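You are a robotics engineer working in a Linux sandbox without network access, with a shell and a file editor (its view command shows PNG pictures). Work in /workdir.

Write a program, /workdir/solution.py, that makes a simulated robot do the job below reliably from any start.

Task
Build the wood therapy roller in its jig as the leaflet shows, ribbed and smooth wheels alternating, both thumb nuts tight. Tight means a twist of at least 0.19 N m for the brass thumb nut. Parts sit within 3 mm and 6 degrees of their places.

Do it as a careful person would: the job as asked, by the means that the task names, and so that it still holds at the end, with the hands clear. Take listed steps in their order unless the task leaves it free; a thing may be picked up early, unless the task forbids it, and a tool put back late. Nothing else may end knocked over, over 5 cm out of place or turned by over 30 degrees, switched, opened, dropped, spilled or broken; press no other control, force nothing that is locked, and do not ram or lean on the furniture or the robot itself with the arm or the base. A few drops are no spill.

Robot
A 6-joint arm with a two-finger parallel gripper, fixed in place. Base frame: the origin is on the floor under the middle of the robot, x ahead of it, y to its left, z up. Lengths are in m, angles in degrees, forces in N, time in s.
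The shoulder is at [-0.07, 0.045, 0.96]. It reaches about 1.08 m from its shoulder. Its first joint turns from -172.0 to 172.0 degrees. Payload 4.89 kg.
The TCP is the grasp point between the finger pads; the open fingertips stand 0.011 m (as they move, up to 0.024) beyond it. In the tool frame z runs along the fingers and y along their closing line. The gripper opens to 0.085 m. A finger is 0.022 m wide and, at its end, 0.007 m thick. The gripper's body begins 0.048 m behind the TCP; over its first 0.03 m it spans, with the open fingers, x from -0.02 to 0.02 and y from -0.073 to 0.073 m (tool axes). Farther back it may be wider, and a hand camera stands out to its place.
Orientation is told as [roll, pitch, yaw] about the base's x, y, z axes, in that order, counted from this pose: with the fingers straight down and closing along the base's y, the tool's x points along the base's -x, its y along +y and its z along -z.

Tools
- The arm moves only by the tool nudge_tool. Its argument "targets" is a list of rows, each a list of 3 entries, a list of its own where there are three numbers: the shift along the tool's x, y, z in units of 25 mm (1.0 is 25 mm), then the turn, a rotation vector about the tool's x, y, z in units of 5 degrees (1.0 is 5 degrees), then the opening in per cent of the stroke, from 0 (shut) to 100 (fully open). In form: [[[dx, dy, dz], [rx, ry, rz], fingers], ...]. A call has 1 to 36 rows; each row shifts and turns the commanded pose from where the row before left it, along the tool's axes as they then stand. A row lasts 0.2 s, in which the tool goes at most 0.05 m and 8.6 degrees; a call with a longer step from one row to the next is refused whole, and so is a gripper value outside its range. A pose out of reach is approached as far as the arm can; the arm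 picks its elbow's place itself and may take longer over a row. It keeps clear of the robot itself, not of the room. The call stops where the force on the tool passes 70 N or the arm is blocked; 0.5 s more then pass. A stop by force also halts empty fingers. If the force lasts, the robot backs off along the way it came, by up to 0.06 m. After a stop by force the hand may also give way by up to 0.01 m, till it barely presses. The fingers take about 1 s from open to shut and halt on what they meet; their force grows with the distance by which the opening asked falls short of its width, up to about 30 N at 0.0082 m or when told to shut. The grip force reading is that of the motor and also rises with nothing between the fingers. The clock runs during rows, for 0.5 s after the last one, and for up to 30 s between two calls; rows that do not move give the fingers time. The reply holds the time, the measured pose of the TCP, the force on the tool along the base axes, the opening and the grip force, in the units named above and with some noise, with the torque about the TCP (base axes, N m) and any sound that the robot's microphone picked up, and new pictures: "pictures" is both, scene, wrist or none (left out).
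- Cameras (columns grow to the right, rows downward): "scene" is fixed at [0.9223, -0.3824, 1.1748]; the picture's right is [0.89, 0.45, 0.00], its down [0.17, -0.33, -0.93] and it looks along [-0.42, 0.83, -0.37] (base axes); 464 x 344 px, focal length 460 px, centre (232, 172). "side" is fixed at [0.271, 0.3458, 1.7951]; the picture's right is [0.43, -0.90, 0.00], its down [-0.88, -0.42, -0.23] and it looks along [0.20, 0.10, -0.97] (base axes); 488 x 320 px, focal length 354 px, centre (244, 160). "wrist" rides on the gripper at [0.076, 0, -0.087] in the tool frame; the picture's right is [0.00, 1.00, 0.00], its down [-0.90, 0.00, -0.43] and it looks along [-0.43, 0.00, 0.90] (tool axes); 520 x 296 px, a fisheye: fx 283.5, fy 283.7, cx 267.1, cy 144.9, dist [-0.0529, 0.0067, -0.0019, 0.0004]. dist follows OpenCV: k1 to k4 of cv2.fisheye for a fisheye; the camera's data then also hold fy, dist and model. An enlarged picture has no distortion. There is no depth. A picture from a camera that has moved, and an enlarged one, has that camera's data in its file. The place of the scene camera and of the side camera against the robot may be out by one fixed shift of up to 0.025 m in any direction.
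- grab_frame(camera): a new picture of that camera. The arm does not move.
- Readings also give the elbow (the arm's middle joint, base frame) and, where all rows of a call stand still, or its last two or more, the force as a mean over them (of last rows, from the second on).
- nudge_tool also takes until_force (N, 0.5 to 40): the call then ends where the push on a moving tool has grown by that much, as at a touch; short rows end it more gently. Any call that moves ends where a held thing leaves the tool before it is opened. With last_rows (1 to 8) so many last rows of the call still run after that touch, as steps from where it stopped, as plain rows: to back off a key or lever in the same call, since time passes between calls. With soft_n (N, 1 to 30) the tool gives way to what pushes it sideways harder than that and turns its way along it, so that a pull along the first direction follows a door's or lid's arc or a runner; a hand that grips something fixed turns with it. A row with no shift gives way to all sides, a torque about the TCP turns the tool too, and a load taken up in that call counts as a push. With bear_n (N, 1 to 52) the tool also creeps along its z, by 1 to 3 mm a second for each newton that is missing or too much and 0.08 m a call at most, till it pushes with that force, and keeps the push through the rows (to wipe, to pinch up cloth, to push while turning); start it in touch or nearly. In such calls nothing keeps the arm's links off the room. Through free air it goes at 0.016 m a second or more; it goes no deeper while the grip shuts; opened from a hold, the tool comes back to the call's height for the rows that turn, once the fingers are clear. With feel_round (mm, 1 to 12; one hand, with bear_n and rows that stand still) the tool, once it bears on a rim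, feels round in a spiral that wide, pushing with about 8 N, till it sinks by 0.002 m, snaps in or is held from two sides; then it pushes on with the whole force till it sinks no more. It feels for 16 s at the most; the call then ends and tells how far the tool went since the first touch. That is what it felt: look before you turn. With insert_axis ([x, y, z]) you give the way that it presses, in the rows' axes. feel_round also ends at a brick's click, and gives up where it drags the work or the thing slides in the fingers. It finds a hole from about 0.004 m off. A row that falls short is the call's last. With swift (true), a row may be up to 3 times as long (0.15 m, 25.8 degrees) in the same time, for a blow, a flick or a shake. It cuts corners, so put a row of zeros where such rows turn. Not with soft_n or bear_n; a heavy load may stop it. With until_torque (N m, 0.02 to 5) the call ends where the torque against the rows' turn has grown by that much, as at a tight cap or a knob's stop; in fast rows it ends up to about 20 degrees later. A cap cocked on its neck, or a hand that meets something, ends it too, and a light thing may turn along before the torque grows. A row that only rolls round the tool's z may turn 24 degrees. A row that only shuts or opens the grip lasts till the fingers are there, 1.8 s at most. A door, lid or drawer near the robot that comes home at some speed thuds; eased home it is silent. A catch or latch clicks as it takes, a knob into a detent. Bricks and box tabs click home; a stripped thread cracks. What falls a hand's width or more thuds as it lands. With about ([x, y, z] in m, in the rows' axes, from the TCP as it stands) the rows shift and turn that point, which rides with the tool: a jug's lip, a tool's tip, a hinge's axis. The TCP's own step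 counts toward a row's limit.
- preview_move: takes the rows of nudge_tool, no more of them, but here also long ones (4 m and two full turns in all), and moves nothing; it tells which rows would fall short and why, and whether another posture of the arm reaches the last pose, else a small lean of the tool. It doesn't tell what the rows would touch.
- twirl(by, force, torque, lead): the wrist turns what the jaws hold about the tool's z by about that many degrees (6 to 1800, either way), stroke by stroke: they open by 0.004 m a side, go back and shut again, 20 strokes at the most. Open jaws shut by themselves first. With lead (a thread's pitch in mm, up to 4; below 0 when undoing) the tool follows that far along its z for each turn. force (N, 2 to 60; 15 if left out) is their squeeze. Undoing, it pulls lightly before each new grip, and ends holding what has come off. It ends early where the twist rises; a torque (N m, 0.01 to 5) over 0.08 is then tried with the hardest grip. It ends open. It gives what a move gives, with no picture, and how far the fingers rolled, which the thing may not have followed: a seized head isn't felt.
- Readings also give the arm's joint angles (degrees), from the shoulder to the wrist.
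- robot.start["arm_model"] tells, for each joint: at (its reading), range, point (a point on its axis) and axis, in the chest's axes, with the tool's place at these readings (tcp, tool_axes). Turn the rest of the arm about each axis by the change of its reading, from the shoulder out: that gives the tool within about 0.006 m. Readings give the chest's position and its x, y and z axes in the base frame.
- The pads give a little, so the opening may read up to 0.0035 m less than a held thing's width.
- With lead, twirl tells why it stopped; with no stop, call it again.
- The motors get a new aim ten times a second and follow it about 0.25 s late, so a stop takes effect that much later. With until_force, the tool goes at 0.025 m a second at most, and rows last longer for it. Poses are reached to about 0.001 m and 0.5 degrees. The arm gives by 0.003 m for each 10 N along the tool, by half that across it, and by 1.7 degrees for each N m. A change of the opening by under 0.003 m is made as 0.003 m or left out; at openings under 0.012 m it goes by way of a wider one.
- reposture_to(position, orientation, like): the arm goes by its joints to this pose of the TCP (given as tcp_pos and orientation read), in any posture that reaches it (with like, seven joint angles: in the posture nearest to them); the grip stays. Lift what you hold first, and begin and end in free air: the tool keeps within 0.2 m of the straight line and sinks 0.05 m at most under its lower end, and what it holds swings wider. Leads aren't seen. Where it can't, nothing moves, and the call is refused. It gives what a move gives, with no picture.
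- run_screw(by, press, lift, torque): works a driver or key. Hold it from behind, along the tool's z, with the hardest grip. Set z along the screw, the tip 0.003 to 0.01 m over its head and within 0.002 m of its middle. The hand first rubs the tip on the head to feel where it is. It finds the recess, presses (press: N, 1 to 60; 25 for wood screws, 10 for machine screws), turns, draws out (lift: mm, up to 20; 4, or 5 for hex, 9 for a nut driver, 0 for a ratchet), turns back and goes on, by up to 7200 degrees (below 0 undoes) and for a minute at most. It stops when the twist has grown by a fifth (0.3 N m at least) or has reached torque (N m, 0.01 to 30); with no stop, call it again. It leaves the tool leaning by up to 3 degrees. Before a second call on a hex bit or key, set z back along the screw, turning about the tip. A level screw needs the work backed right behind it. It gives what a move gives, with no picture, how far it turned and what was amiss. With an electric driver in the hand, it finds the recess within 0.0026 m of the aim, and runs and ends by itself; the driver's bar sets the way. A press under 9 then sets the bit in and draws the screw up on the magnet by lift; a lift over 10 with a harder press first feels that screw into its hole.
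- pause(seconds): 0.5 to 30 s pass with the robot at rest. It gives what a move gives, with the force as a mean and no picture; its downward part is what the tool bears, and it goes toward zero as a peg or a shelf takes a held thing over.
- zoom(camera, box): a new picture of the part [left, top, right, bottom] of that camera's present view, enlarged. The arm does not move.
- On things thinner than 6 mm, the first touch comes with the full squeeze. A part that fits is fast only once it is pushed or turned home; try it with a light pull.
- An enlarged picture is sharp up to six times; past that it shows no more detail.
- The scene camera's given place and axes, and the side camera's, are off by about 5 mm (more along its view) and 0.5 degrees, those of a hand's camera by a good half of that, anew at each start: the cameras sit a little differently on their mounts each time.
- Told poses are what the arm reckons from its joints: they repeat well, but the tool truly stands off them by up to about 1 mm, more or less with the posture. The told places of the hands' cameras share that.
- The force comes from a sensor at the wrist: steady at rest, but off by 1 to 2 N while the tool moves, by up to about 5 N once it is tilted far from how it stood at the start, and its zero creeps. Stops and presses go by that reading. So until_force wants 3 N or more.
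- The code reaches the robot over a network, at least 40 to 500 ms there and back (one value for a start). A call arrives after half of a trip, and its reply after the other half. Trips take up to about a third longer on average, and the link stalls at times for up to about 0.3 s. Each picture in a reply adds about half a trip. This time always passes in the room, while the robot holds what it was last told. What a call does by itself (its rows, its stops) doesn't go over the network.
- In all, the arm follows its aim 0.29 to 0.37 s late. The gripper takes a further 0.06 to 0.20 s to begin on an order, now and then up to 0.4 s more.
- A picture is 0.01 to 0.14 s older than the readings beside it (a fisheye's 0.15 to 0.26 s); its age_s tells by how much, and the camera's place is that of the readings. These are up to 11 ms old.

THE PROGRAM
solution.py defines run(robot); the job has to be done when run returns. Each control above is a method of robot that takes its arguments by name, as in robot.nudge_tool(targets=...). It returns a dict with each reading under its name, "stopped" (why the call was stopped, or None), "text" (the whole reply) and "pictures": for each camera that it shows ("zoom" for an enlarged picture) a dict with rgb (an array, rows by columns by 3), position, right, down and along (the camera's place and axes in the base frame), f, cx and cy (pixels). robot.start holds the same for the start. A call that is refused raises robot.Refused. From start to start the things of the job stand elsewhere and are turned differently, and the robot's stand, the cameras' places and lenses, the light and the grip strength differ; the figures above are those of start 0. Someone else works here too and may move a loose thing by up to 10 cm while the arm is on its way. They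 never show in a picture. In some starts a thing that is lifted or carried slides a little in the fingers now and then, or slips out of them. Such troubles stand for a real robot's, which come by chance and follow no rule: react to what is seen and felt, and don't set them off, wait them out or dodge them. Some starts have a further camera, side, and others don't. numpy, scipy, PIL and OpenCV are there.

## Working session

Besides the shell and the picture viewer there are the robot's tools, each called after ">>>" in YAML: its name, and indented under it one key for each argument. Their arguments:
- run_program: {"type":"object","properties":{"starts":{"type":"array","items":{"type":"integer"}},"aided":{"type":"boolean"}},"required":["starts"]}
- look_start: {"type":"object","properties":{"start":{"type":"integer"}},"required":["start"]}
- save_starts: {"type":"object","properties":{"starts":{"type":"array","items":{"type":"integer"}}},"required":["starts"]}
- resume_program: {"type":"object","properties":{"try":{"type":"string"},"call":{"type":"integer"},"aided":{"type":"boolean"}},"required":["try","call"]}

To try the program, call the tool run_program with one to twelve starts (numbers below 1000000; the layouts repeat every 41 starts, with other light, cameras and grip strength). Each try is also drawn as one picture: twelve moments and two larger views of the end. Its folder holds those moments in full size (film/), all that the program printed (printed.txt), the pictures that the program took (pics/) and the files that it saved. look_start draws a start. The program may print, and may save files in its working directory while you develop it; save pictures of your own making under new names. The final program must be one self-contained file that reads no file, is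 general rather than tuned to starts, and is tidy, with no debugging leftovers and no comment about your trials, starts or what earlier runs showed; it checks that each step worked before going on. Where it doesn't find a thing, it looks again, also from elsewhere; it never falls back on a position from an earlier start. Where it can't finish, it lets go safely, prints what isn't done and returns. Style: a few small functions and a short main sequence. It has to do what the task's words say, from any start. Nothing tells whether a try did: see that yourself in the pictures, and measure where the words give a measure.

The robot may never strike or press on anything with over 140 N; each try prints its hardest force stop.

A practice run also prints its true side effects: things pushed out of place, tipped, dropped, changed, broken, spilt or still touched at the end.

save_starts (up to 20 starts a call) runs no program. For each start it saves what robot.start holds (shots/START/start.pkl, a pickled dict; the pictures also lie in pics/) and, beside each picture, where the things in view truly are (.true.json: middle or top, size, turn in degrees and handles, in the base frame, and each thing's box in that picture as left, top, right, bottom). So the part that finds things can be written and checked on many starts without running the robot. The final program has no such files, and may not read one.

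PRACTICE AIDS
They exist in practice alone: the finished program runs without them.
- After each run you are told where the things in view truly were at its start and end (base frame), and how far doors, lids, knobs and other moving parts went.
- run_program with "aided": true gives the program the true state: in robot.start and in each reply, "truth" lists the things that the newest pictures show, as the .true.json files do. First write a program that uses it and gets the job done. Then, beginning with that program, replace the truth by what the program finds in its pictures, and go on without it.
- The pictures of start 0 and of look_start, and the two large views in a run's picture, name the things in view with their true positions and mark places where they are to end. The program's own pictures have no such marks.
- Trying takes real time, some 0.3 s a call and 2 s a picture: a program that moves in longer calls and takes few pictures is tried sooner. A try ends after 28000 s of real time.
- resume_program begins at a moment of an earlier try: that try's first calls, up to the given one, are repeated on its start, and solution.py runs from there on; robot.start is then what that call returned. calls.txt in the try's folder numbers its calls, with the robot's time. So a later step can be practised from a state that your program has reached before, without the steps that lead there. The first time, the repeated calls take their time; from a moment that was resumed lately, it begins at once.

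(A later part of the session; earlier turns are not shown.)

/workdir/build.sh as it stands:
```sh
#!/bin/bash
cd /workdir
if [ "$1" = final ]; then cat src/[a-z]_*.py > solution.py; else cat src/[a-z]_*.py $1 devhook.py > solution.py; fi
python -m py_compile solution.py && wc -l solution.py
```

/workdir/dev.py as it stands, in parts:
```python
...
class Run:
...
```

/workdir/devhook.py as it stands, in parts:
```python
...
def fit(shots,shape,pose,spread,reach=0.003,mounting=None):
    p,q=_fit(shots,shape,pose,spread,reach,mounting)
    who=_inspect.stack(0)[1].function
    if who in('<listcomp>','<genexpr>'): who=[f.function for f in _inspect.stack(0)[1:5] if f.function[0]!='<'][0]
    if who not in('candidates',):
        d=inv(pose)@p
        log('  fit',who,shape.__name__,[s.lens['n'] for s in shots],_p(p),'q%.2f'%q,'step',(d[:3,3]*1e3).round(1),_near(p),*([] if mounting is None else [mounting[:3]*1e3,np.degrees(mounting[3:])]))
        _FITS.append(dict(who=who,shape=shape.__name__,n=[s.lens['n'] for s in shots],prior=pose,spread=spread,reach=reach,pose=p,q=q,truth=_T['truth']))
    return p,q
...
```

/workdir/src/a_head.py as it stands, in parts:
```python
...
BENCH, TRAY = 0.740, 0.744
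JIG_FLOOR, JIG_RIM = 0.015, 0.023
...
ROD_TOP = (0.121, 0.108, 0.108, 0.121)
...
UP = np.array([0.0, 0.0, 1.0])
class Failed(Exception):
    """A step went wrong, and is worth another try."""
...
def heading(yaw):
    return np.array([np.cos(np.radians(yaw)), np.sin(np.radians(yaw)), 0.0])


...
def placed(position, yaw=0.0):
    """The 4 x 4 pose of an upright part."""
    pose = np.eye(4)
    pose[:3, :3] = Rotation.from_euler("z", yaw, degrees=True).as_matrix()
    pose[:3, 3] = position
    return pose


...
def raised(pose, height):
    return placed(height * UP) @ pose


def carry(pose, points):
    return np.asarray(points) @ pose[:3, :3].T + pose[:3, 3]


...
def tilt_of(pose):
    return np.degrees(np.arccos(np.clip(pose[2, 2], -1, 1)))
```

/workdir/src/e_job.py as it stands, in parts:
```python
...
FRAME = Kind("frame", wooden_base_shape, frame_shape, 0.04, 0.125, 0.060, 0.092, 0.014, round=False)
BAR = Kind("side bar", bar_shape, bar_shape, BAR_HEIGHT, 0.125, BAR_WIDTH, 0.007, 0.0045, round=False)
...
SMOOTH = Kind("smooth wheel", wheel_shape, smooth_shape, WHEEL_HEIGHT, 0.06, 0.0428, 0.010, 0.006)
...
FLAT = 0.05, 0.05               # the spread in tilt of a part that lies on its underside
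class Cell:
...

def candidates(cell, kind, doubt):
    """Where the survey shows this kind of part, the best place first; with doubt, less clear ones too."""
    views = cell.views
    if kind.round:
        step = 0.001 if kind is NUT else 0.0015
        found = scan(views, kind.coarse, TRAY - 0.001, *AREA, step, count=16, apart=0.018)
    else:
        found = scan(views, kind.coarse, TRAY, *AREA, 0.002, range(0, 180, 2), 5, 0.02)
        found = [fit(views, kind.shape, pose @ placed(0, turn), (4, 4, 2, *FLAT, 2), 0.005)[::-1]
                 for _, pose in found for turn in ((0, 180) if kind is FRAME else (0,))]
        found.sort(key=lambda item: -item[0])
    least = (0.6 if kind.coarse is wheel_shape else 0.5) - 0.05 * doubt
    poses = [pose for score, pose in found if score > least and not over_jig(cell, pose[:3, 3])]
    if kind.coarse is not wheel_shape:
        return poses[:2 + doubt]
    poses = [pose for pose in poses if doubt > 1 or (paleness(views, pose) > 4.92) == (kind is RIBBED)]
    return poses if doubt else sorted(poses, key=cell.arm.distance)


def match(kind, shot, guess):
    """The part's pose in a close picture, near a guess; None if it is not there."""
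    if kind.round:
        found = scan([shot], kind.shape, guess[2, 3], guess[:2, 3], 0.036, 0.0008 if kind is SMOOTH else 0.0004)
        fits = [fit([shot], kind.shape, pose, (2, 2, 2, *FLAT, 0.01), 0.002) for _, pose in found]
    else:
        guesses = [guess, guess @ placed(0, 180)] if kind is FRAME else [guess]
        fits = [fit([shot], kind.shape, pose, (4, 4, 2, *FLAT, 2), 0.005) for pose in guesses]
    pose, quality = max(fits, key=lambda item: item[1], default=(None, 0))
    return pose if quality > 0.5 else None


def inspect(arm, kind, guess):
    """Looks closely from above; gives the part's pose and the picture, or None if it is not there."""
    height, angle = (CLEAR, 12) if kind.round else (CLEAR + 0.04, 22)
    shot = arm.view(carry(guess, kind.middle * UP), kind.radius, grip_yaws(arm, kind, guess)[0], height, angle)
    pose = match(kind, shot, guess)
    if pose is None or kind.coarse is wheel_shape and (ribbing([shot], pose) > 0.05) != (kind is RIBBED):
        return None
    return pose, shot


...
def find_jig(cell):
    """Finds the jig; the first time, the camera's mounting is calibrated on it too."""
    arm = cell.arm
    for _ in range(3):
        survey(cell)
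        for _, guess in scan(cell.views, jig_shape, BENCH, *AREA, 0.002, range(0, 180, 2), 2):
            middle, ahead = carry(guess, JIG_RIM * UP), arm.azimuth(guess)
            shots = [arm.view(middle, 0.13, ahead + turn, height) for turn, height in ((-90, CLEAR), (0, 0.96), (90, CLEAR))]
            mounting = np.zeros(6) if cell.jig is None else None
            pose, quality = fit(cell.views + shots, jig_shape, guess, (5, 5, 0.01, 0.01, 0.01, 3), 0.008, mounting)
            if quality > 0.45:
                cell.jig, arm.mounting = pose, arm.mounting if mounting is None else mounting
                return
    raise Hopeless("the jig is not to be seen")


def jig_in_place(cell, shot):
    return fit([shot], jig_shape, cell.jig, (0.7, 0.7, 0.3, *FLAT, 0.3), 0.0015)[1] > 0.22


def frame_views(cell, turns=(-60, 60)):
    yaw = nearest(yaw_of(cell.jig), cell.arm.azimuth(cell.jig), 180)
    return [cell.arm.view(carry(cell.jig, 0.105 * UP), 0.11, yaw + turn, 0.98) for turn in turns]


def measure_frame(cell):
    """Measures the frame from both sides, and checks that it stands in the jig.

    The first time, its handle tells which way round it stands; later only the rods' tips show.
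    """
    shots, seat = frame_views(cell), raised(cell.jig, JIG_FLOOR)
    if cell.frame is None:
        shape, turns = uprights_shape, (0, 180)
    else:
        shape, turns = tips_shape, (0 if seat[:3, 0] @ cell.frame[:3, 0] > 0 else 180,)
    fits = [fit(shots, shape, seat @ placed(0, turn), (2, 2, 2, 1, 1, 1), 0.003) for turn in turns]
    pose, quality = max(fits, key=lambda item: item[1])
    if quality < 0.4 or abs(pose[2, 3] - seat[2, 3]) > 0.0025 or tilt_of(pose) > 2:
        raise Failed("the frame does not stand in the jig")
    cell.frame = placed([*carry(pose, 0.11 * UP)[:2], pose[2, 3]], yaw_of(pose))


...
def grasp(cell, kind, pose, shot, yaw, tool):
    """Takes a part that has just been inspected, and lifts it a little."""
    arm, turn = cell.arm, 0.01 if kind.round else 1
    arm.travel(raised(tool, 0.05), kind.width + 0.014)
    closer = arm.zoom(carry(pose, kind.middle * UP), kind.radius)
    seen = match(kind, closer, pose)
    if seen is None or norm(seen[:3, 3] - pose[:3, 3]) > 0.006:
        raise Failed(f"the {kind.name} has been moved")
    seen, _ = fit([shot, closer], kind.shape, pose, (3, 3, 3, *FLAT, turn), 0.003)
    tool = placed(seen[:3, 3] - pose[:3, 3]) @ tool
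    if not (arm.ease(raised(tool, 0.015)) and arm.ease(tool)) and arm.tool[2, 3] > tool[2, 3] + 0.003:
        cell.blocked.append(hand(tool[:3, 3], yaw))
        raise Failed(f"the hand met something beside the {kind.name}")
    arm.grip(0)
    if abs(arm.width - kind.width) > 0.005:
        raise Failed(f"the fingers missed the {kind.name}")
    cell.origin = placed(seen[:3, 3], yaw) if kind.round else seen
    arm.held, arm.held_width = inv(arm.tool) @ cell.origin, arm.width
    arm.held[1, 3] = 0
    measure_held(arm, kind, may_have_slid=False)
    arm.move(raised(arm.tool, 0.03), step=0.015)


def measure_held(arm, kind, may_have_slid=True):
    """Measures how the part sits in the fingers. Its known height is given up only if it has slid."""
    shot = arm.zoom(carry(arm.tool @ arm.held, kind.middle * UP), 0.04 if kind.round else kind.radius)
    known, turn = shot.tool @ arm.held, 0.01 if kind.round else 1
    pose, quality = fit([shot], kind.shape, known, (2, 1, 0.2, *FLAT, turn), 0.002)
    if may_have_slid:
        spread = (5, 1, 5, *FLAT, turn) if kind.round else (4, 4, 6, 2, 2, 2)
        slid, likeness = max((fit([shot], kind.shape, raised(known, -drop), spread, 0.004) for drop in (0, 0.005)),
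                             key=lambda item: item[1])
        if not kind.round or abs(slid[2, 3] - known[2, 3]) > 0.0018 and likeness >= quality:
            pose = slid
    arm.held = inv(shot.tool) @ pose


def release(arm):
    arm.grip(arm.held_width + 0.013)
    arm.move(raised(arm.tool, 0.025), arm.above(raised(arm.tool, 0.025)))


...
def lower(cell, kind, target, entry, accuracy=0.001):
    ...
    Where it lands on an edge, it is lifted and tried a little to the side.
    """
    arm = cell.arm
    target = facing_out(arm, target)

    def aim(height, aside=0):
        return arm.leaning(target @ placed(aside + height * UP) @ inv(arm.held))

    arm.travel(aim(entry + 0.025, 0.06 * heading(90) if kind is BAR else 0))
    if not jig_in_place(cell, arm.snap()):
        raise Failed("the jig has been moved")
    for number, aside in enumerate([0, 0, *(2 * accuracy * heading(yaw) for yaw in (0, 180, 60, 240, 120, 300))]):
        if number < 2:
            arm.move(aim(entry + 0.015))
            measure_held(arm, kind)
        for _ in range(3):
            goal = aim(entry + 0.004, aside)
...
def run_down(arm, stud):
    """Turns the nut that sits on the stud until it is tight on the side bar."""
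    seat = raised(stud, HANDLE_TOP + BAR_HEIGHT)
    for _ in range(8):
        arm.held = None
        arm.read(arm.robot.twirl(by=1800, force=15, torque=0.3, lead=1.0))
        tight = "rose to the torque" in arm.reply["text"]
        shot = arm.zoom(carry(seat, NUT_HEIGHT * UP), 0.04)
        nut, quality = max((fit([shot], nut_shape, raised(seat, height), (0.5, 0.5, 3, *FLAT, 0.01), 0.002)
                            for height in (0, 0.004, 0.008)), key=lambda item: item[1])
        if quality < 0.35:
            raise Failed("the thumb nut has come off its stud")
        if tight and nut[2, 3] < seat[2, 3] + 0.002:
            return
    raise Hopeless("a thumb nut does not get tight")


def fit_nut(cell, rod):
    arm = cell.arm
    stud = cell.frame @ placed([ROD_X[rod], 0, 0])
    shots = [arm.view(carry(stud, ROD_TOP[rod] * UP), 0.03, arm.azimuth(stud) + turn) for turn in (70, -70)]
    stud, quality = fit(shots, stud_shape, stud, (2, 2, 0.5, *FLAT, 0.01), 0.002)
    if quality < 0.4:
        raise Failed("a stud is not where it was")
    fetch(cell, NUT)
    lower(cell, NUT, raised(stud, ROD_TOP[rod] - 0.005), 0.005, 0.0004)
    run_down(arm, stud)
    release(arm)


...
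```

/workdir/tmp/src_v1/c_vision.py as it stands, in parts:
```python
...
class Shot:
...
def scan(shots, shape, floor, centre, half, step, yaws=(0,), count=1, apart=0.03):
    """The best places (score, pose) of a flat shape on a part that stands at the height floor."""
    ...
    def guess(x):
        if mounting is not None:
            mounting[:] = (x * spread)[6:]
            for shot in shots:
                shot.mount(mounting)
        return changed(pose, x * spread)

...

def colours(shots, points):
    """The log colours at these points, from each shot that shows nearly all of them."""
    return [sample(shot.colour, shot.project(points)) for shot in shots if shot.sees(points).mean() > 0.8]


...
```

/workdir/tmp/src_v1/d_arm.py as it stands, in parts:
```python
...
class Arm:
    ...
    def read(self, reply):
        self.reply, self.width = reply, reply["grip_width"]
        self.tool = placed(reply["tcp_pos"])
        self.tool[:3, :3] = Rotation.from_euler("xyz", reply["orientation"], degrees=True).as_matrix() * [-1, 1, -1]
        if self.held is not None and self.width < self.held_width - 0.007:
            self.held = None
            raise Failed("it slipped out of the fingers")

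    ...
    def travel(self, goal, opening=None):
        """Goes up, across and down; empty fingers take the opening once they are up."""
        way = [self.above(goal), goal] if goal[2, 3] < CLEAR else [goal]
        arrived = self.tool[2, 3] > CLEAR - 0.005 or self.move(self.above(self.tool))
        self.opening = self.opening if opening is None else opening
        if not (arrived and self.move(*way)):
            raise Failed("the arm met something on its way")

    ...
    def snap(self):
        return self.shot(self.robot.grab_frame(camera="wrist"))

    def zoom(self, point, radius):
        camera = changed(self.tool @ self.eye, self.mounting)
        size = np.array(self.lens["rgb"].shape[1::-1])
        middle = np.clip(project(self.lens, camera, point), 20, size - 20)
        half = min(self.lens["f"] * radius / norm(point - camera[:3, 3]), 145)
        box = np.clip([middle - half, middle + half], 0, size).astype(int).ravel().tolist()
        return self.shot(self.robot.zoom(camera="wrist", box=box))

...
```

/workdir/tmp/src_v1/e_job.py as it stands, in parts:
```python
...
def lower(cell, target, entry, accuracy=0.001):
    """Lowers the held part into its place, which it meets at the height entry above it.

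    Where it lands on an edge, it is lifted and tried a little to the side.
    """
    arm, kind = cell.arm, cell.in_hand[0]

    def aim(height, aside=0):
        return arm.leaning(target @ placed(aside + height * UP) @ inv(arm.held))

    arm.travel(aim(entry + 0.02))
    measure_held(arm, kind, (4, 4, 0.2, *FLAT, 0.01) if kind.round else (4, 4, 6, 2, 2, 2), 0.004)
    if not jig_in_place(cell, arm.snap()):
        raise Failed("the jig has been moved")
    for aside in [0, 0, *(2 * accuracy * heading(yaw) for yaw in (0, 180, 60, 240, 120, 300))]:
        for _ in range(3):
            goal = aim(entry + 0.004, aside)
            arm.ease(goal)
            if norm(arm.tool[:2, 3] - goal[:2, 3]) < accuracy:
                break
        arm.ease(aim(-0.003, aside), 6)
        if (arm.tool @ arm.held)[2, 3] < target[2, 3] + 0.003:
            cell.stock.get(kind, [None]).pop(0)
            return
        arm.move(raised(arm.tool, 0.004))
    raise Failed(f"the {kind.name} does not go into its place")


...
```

View /workdir/tmp/a.png

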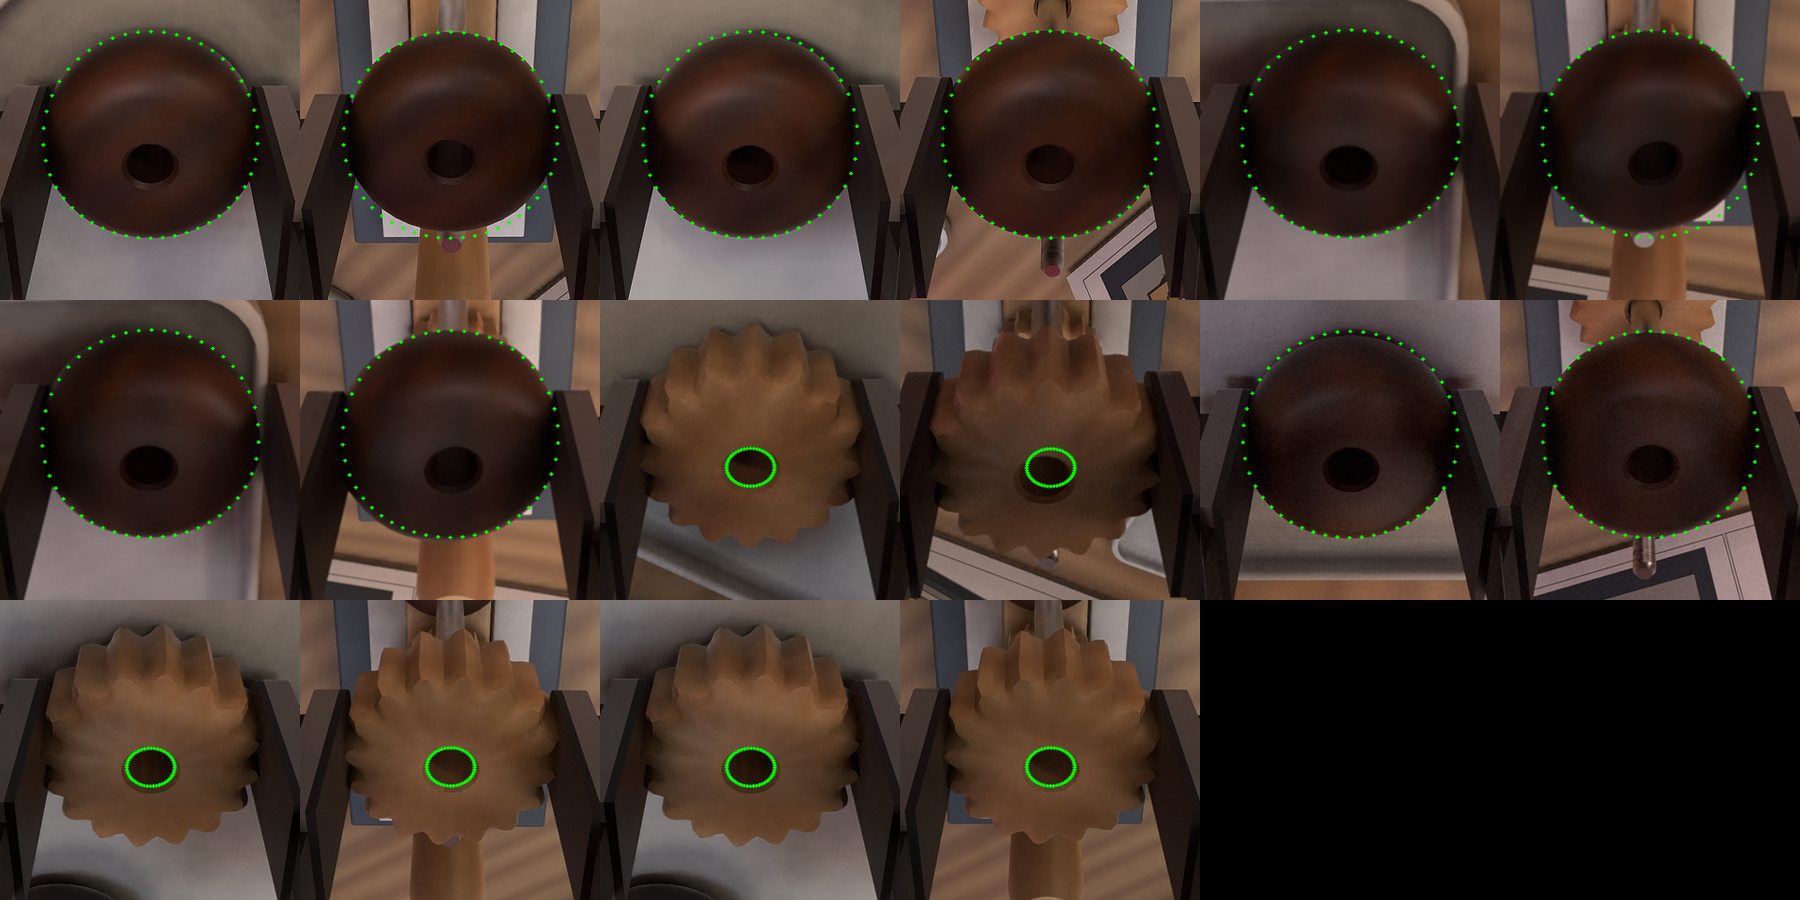

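```bash
cd /workdir; cat > ed.py <<'E'
def sub(path,*pairs):
    s=open('/workdir/src/'+path).read()
    for a,b in zip(pairs[::2],pairs[1::2]):
        assert s.count(a)==1,(s.count(a),a)
        s=s.replace(a,b)
    open('/workdir/src/'+path,'w').write(s)
def between(path,a,b,new):
    s=open('/workdir/src/'+path).read(); i=s.index(a); j=s.index(b,i)
    open('/workdir/src/'+path,'w').write(s[:i]+new+s[j:])
E
python - <<'E'
from ed import *
sub('c_vision.py','''def colours(shots, points):''','''def best_fit(shots, shape, guesses, spread, reach):
    return max((fit(shots, shape, guess, spread, reach) for guess in guesses), key=lambda found: found[1])


def colours(shots, points):''')
between('e_job.py','def match(','def inspect(','''def match(kind, shot, guess):
    """The part's pose in a close picture, near a guess; None if it is not there."""
    if kind.round:
        found = scan([shot], kind.shape, guess[2, 3], guess[:2, 3], 0.036, 0.0008 if kind is SMOOTH else 0.0004)
        pose, quality = best_fit([shot], kind.shape, [guess, *(p for _, p in found)], (2, 2, 2, *FLAT, 0.01), 0.002)
    else:
        pose, quality = best_fit([shot], kind.shape, ways_round(kind, guess), (4, 4, 2, *FLAT, 2), 0.005)
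    return pose if quality > 0.5 else None


''')
sub('e_job.py','''def candidates(cell''','''def ways_round(kind, pose):
    return [pose, pose @ placed(0, 180)] if kind is FRAME else [pose]


def candidates(cell''',
'''        found = [fit(views, kind.shape, pose @ placed(0, turn), (4, 4, 2, *FLAT, 2), 0.005)[::-1]
                 for _, pose in found for turn in ((0, 180) if kind is FRAME else (0,))]
''','''        found = [best_fit(views, kind.shape, ways_round(kind, pose), (4, 4, 2, *FLAT, 2), 0.005)[::-1]
                 for _, pose in found]
''',
'''    shots, seat = frame_views(cell), raised(cell.jig, JIG_FLOOR)
    if cell.frame is None:
        shape, turns = uprights_shape, (0, 180)
    else:
        shape, turns = tips_shape, (0 if seat[:3, 0] @ cell.frame[:3, 0] > 0 else 180,)
    fits = [fit(shots, shape, seat @ placed(0, turn), (2, 2, 2, 1, 1, 1), 0.003) for turn in turns]
    pose, quality = max(fits, key=lambda item: item[1])
    if quality < 0.4 or abs(pose[2, 3] - seat[2, 3]) > 0.0025 or tilt_of(pose) > 2:
''','''    shape, guesses = uprights_shape, ways_round(FRAME, raised(cell.jig, JIG_FLOOR))
    if cell.frame is not None:
        shape, guesses = tips_shape, [max(guesses, key=lambda guess: guess[:3, 0] @ cell.frame[:3, 0])]
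    pose, quality = best_fit(frame_views(cell), shape, guesses, (2, 2, 2, 1, 1, 1), 0.003)
    if quality < 0.4 or abs(pose[2, 3] - BENCH - JIG_FLOOR) > 0.003 or tilt_of(pose) > 2:
''',
'''    measure_held(arm, kind, may_have_slid=False)
''','''    measure_held(arm, kind, (1, 1, 0.2, *FLAT, turn))
''')
between('e_job.py','def measure_held(','def release(','''def measure_held(arm, kind, spread, slides=(0,)):
    """Measures how the part sits in the fingers, and tells how far along them it has slid."""
    shot = arm.zoom(carry(arm.tool @ arm.held, kind.middle * UP), 0.04 if kind.round else kind.radius)
    known = shot.tool @ arm.held
    pose, _ = best_fit([shot], kind.shape, [raised(known, slide) for slide in slides], spread, 0.003)
    arm.held = inv(shot.tool) @ pose
    return abs(pose[2, 3] - known[2, 3])


''')
between('e_job.py','    arm.travel(aim(entry + 0.025','        for _ in range(3):\n            goal','''    arm.travel(aim(entry + 0.02))
    if kind is not BAR and not jig_in_place(cell, arm.snap()):      # the bar hides the jig
        raise Failed("the jig has been moved")
    spread = (0.05, 1, 5, *FLAT, 0.01) if kind.round else (4, 4, 6, 2, 2, 2)
    if measure_held(arm, kind, spread, (0, -0.004, 0.004)) > 6 * accuracy:
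        raise Failed(f"the {kind.name} has slid in the fingers")
    for aside in [0, 0, *(2 * accuracy * heading(yaw) for yaw in (0, 180, 60, 240, 120, 300))]:
''')
sub('e_job.py','''        nut, quality = max((fit([shot], nut_shape, raised(seat, height), (0.5, 0.5, 3, *FLAT, 0.01), 0.002)
                            for height in (0, 0.004, 0.008)), key=lambda item: item[1])
''','''        guesses = [raised(seat, height) for height in (0, 0.004, 0.008)]
        nut, quality = best_fit([shot], nut_shape, guesses, (0.3, 0.5, 3, *FLAT, 0.01), 0.002)
''','seat[2, 3] + 0.002:\n            return','seat[2, 3] + 0.0035:\n            return',
'raised(stud, ROD_TOP[rod] - 0.005), 0.005, 0.0004)','raised(stud, ROD_TOP[rod] - 0.006), 0.006, 0.0004)')
s=open('devhook.py').read()
s=s.replace("if who in('<listcomp>','<genexpr>'): who=[f.function for f in _inspect.stack(0)[1:5] if f.function[0]!='<'][0]","who=[f.function for f in _inspect.stack(0)[1:7] if f.function[0]!='<' and f.function!='best_fit'][0]")
open('devhook.py','w').write(s)
E
cat > t14.py <<'E'
from dev import *
import sys
for d in sorted(glob.glob(f'runs/{sys.argv[1]}*')):
    R=Run(d[5:]); by={}; out=[]
    for f in R.fits:
        if f['who']=='measure_held' and f['shape'] in('bore_shape','smooth_shape','nut_shape'): by.setdefault(f['n'][0],[]).append(f)
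    for n,F in by.items():
        if len(F)==1: last=F[0]; continue
        known=F[0]['prior']; s=R.shot(n)
        p,q=best_fit([s],globals()[F[0]['shape']],[raised(known,x) for x in(0,-.004,.004)],(0.05,1,5,*FLAT,.01),0.003)
        out.append('%s%d:%.1f(%.1f)'%(F[0]['shape'][0],n,(p-known)[2,3]*1e3,q))
    print(d[5:],' '.join(out))
R=Run('012_start3'); f=[f for f in R.fits if f['n']==[343]][-1]; print(match(SMOOTH,R.shot(359),f['pose'])[:3,3], f['pose'][:3,3])
E
python t14.py 012; grep -h "fit measure_frame upr" runs/012*/log.txt | awk '{print $11}' | tr '\n' ' '; grep -h "paleness" runs/012*/log.txt | wc -l;  grep -h "wheel_on_top" runs/012*/log.txt | sort | uniq -c; grep -h "fit thread_wheel" runs/012*/log.txt | awk '{print $10}' | sort | head -5; grep -h "fit find_jig" runs/012*/log.txt | sed 's/.*\] q/q/'; sed -n '/^seat_frame/,/^thread_wheel/p' runs/012_start7/log.txt | grep -v match | tail -22 | cut -c1-150
```

```text
012_start0 b68:-0.9(1.0) s87:-3.8(1.0) b106:-0.0(1.0) s125:0.0(1.0) b144:0.1(1.0) s163:0.2(0.5) b182:0.0(1.0) s201:-0.0(0.9) b221:0.1(1.0) s240:2.2(0.7) b263:0.0(1.0) s313:-0.6(0.8)
012_start1 b50:0.0(1.0) s69:0.1(1.0) b88:0.1(1.0) s107:0.1(1.0) b126:0.1(1.0) s145:-0.0(0.9) b164:0.0(1.0) s183:-0.0(0.9) b206:-0.1(1.0) s229:0.1(0.9) b252:0.1(1.0) s309:-0.0(0.7)
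012_start10 b60:-0.0(1.0) s79:-4.1(0.6) s84:1.1(0.8) b103:-0.0(1.0) s122:-0.1(0.9) b141:-0.0(1.0) s160:-0.1(0.7) b180:-0.0(1.0) s200:-0.0(0.8) b230:0.1(1.0) s253:-0.1(0.9) b307:0.0(1.0) s363:-0.6(0.8)
012_start2 b50:0.0(1.0) s69:-0.1(0.8) b88:-0.0(1.0) s107:0.0(1.0) b126:0.0(1.0) s145:-0.2(0.9) b165:0.0(1.0) s184:-0.1(0.9) b204:0.0(1.0) s223:1.9(0.9) b255:0.1(1.0) s275:0.1(1.0)
012_start3 b76:0.0(1.0) s95:-0.0(0.9) b128:0.1(1.0) s147:0.0(0.8) b167:4.5(1.0) s186:-0.3(0.9) b216:0.0(1.0) s239:-0.1(0.9) b271:0.1(1.0) s299:0.2(0.9) b326:-0.0(1.0)
012_start4 b64:0.0(1.0) s83:-0.2(0.9) b102:0.1(1.0) s121:-0.0(0.9) b140:-0.0(1.0) s159:-0.1(0.8) b192:0.0(1.0) s211:-0.2(0.8) b234:0.0(1.0) s253:0.2(0.5) b280:0.9(1.0) s299:-0.1(0.7) n388:0.1(0.9) n419:-0.1(1.0)
012_start5 b64:0.0(1.0) s83:-0.1(1.0) b102:0.1(1.0) s121:-0.0(0.9) b140:-2.8(1.0) b145:0.1(1.0) s170:-0.1(0.8) b189:0.1(1.0) s208:-0.1(0.9) b232:0.1(1.0) s252:-0.0(1.0) b279:0.0(1.0) s303:-0.2(0.8) n354:-0.1(0.9) n359:0.1(1.0) n395:0.0(0.8)
012_start7 b63:-0.0(1.0) s82:-0.1(0.8) b101:0.1(1.0) s120:0.1(0.9) b139:0.0(1.0) s158:-0.0(0.9) b177:0.0(1.0) s196:-0.2(0.7) b216:0.1(1.0) s235:-0.0(1.0) b259:0.0(1.0) s279:0.1(0.9)
[0.7  0.78 0.74] [0.7  0.78 0.74]
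q0.71 q0.58 q0.71 q0.60 q0.62 q0.74 q0.61 q0.52 q0.78 q0.59 q0.63 q0.73 q0.62 q0.74 q0.83 q0.66 95
     95    wheel_on_top True
q0.57
q0.59
q0.61
q0.63
q0.63
q1.00 step [ 4.3 -0.7 -0. ] true roller jig d=[0.8 0.3] dz=-0.0 yaw172 tilt0 [ 0.83  1.98 -2.46] [0.5  0.38 0.06]
q0.98 step [-6.   1.1 -0. ] true roller jig d=[ 0.2 -0.2] dz=-0.0 yaw-48 tilt0 [-3.47 -1.49 -4.35] [-0.11 -0.14  0.06]
q0.92 step [-1.6  7.7  0. ] true roller jig d=[-0.3  0.9] dz=0.0 yaw-124 tilt0 [ 3.51 -3.17 -0.11] [0.   0.26 0.14]
q0.79 step [ 2.4 -2.3 -0. ] true roller jig d=[0.3 0.3] dz=-0.0 yaw-53 tilt0 [ 0.57  1.53 -1.77] [0.   0.15 0.19]
q0.96 step [ 0.8 -2.6 -0. ] true roller jig d=[-0.3 -0.1] dz=-0.0 yaw70 tilt0 [-0.54 -2.27 -0.59] [-0.37 -0.17  0.17]
q1.00 step [ 2.2 -4.7 -0. ] true roller jig d=[-0.3  0.5] dz=-0.0 yaw22 tilt0 [-3.14  0.2   0.53] [ 0.04 -0.15 -0.1 ]
q1.00 step [ 4.1 -2.1  0. ] true roller jig d=[-0.6 -0.4] dz=0.0 yaw-170 tilt0 [-2.39 -0.89  2.64] [-0.31 -0.07 -0.3 ]
q0.99 step [-3.3  0.6  0. ] true roller jig d=[ 0.7 -0.4] dz=0.0 yaw-124 tilt0 [ 0.66 -1.86  3.16] [ 0.18 -0.13  0.07]
    #31 t56 rows2 g0  -> [704.8 353.  863.4] [-0.2, -1.0, -33.8] w60.0 F[0.0, 0.2, -2.6] 
    #32 t57 rows2 g0  -> [702.9 354.3 871.5] [-0.2, -1.0, -33.8] w60.0 F[0.2, 0.4, -2.3] 
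  fit measure_held frame_shape [33] [702.3 354.2 777.9 y56.2 t0.0] q0.71 step [-0.1 -0.  -0.3] true roller frame d=[0.3 0.2] dz=3.9 yaw56 tilt1
  fit measure_held frame_shape [33] [703.4 353.8 780.2 y55.9 t1.1] q0.68 step [ 0.1 -1.1  2. ] true roller frame d=[ 1.4 -0.2] dz=6.2 yaw56 tilt1
  fit measure_held frame_shape [33] [703.4 353.6 775.4 y56.2 t1.0] q0.83 step [ 0.  -1.2  2.3] true roller frame d=[ 1.4 -0.4] dz=1.4 yaw56 tilt1
    #34 t59 rows2 g0 until_force=5 -> [705.2 352.6 862.7] [-0.3, -0.3, -34.3] w60.0 F[-0.2, 0.0, -2.0] 
    #35 t60 rows2 g0 until_force=5 -> [704.6 353.7 862.9] [0.0, 0.1, -34.3] w60.0 F[-0.1, 0.0, -2.2] 
    #36 t62 rows4 g0 until_force=6 -> [704.9 353.7 858.5] [-0.1, 0.1, -33.8] w60.0 F[0.0, 0.1, -2.4] stopped in row 3: the force on the tool changed b
    #37 t63 rows2 g0  -> [704.4 353.  863.2] [-0.4, 0.0, -33.8] w60.0 F[0.1, 0.2, -2.4] 
    #38 t64 rows2 g0 until_force=5 -> [705.6 356.1 862.4] [-0.3, 0.0, -34.4] w60.0 F[0.0, -0.1, -2.4] 
    #39 t66 rows2 g0 until_force=5 -> [705.5 354.2 863.1] [-0.2, 0.0, -33.9] w60.0 F[0.2, -0.1, -2.5] 
    #40 t67 rows4 g0 until_force=6 -> [705.2 354.8 858. ] [-0.2, 0.0, -33.9] w60.0 F[0.2, 0.0, -1.9] stopped in row 3: the force on the tool changed b
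    #41 t68 rows2 g0  -> [705.5 354.8 862.3] [-0.2, 0.0, -33.9] w60.0 F[0.0, 0.1, -2.6] 
    #42 t70 rows2 g0 until_force=5 -> [703.6 351.4 862.7] [-0.2, 0.0, -34.4] w60.0 F[0.1, 0.4, -2.2] 
    #43 t71 rows4 g0 until_force=6 -> [703.8 352.3 851.1] [-0.3, -0.1, -33.8] w60.0 F[0.3, 0.4, -1.8] stopped in row 4: the force on the tool changed 
    #44 t73 rows1 g86  -> [703.8 352.2 851.3] [-0.2, -0.1, -33.8] w73.3 F[0.0, -0.1, -0.3] 
    #45 t75 rows5 g86  -> [703.5 352.2 920.6] [-0.2, -0.1, -33.8] w73.3 F[-0.3, 0.2, -0.5] 
    #46 t77 rows6 g100  -> [708.7 353.8 979.2] [0.0, 0.2, -4.1] w85.1 F[-0.1, -0.1, -0.2] 
    #48 t82 rows19 g100  -> [701.9 357.6 979.4] [-0.2, 0.2, 116.2] w85.1 F[0.0, -0.1, -0.2] 
  fit measure_frame uprights_shape [47, 49] [703.2 352.2 756.4 y56.2 t0.2] q0.83 step [-1.4 -0.4  1.4] true roller frame d=[ 0.2 -0.8] dz=1.4 yaw56 ti
  fit measure_frame uprights_shape [47, 49] [703.2 352.3 756.3 y-123.8 t0.2] q0.66 step [1.4 0.4 1.3] true roller frame d=[ 0.2 -0.7] dz=1.3 yaw56 til
thread_wheel 0 1
```

```bash
cd /workdir; python - <<'E'
from ed import *
sub('e_job.py','''    if measure_held(arm, kind, spread, (0, -0.004, 0.004)) > 6 * accuracy:
        raise Failed(f"the {kind.name} has slid in the fingers")
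    for aside in [0, 0, *(2 * accuracy * heading(yaw) for yaw in (0, 180, 60, 240, 120, 300))]:
''','''    for aside in [0, 0, *(2 * accuracy * heading(yaw) for yaw in (90, 270, 0, 180, 45, 225, 135, 315))]:
        if measure_held(arm, kind, spread, (0, -0.004, 0.004)) > 6 * accuracy:
            raise Failed(f"the {kind.name} has slid in the fingers")
''')
E
./build.sh
```

```text
988 solution.py
```

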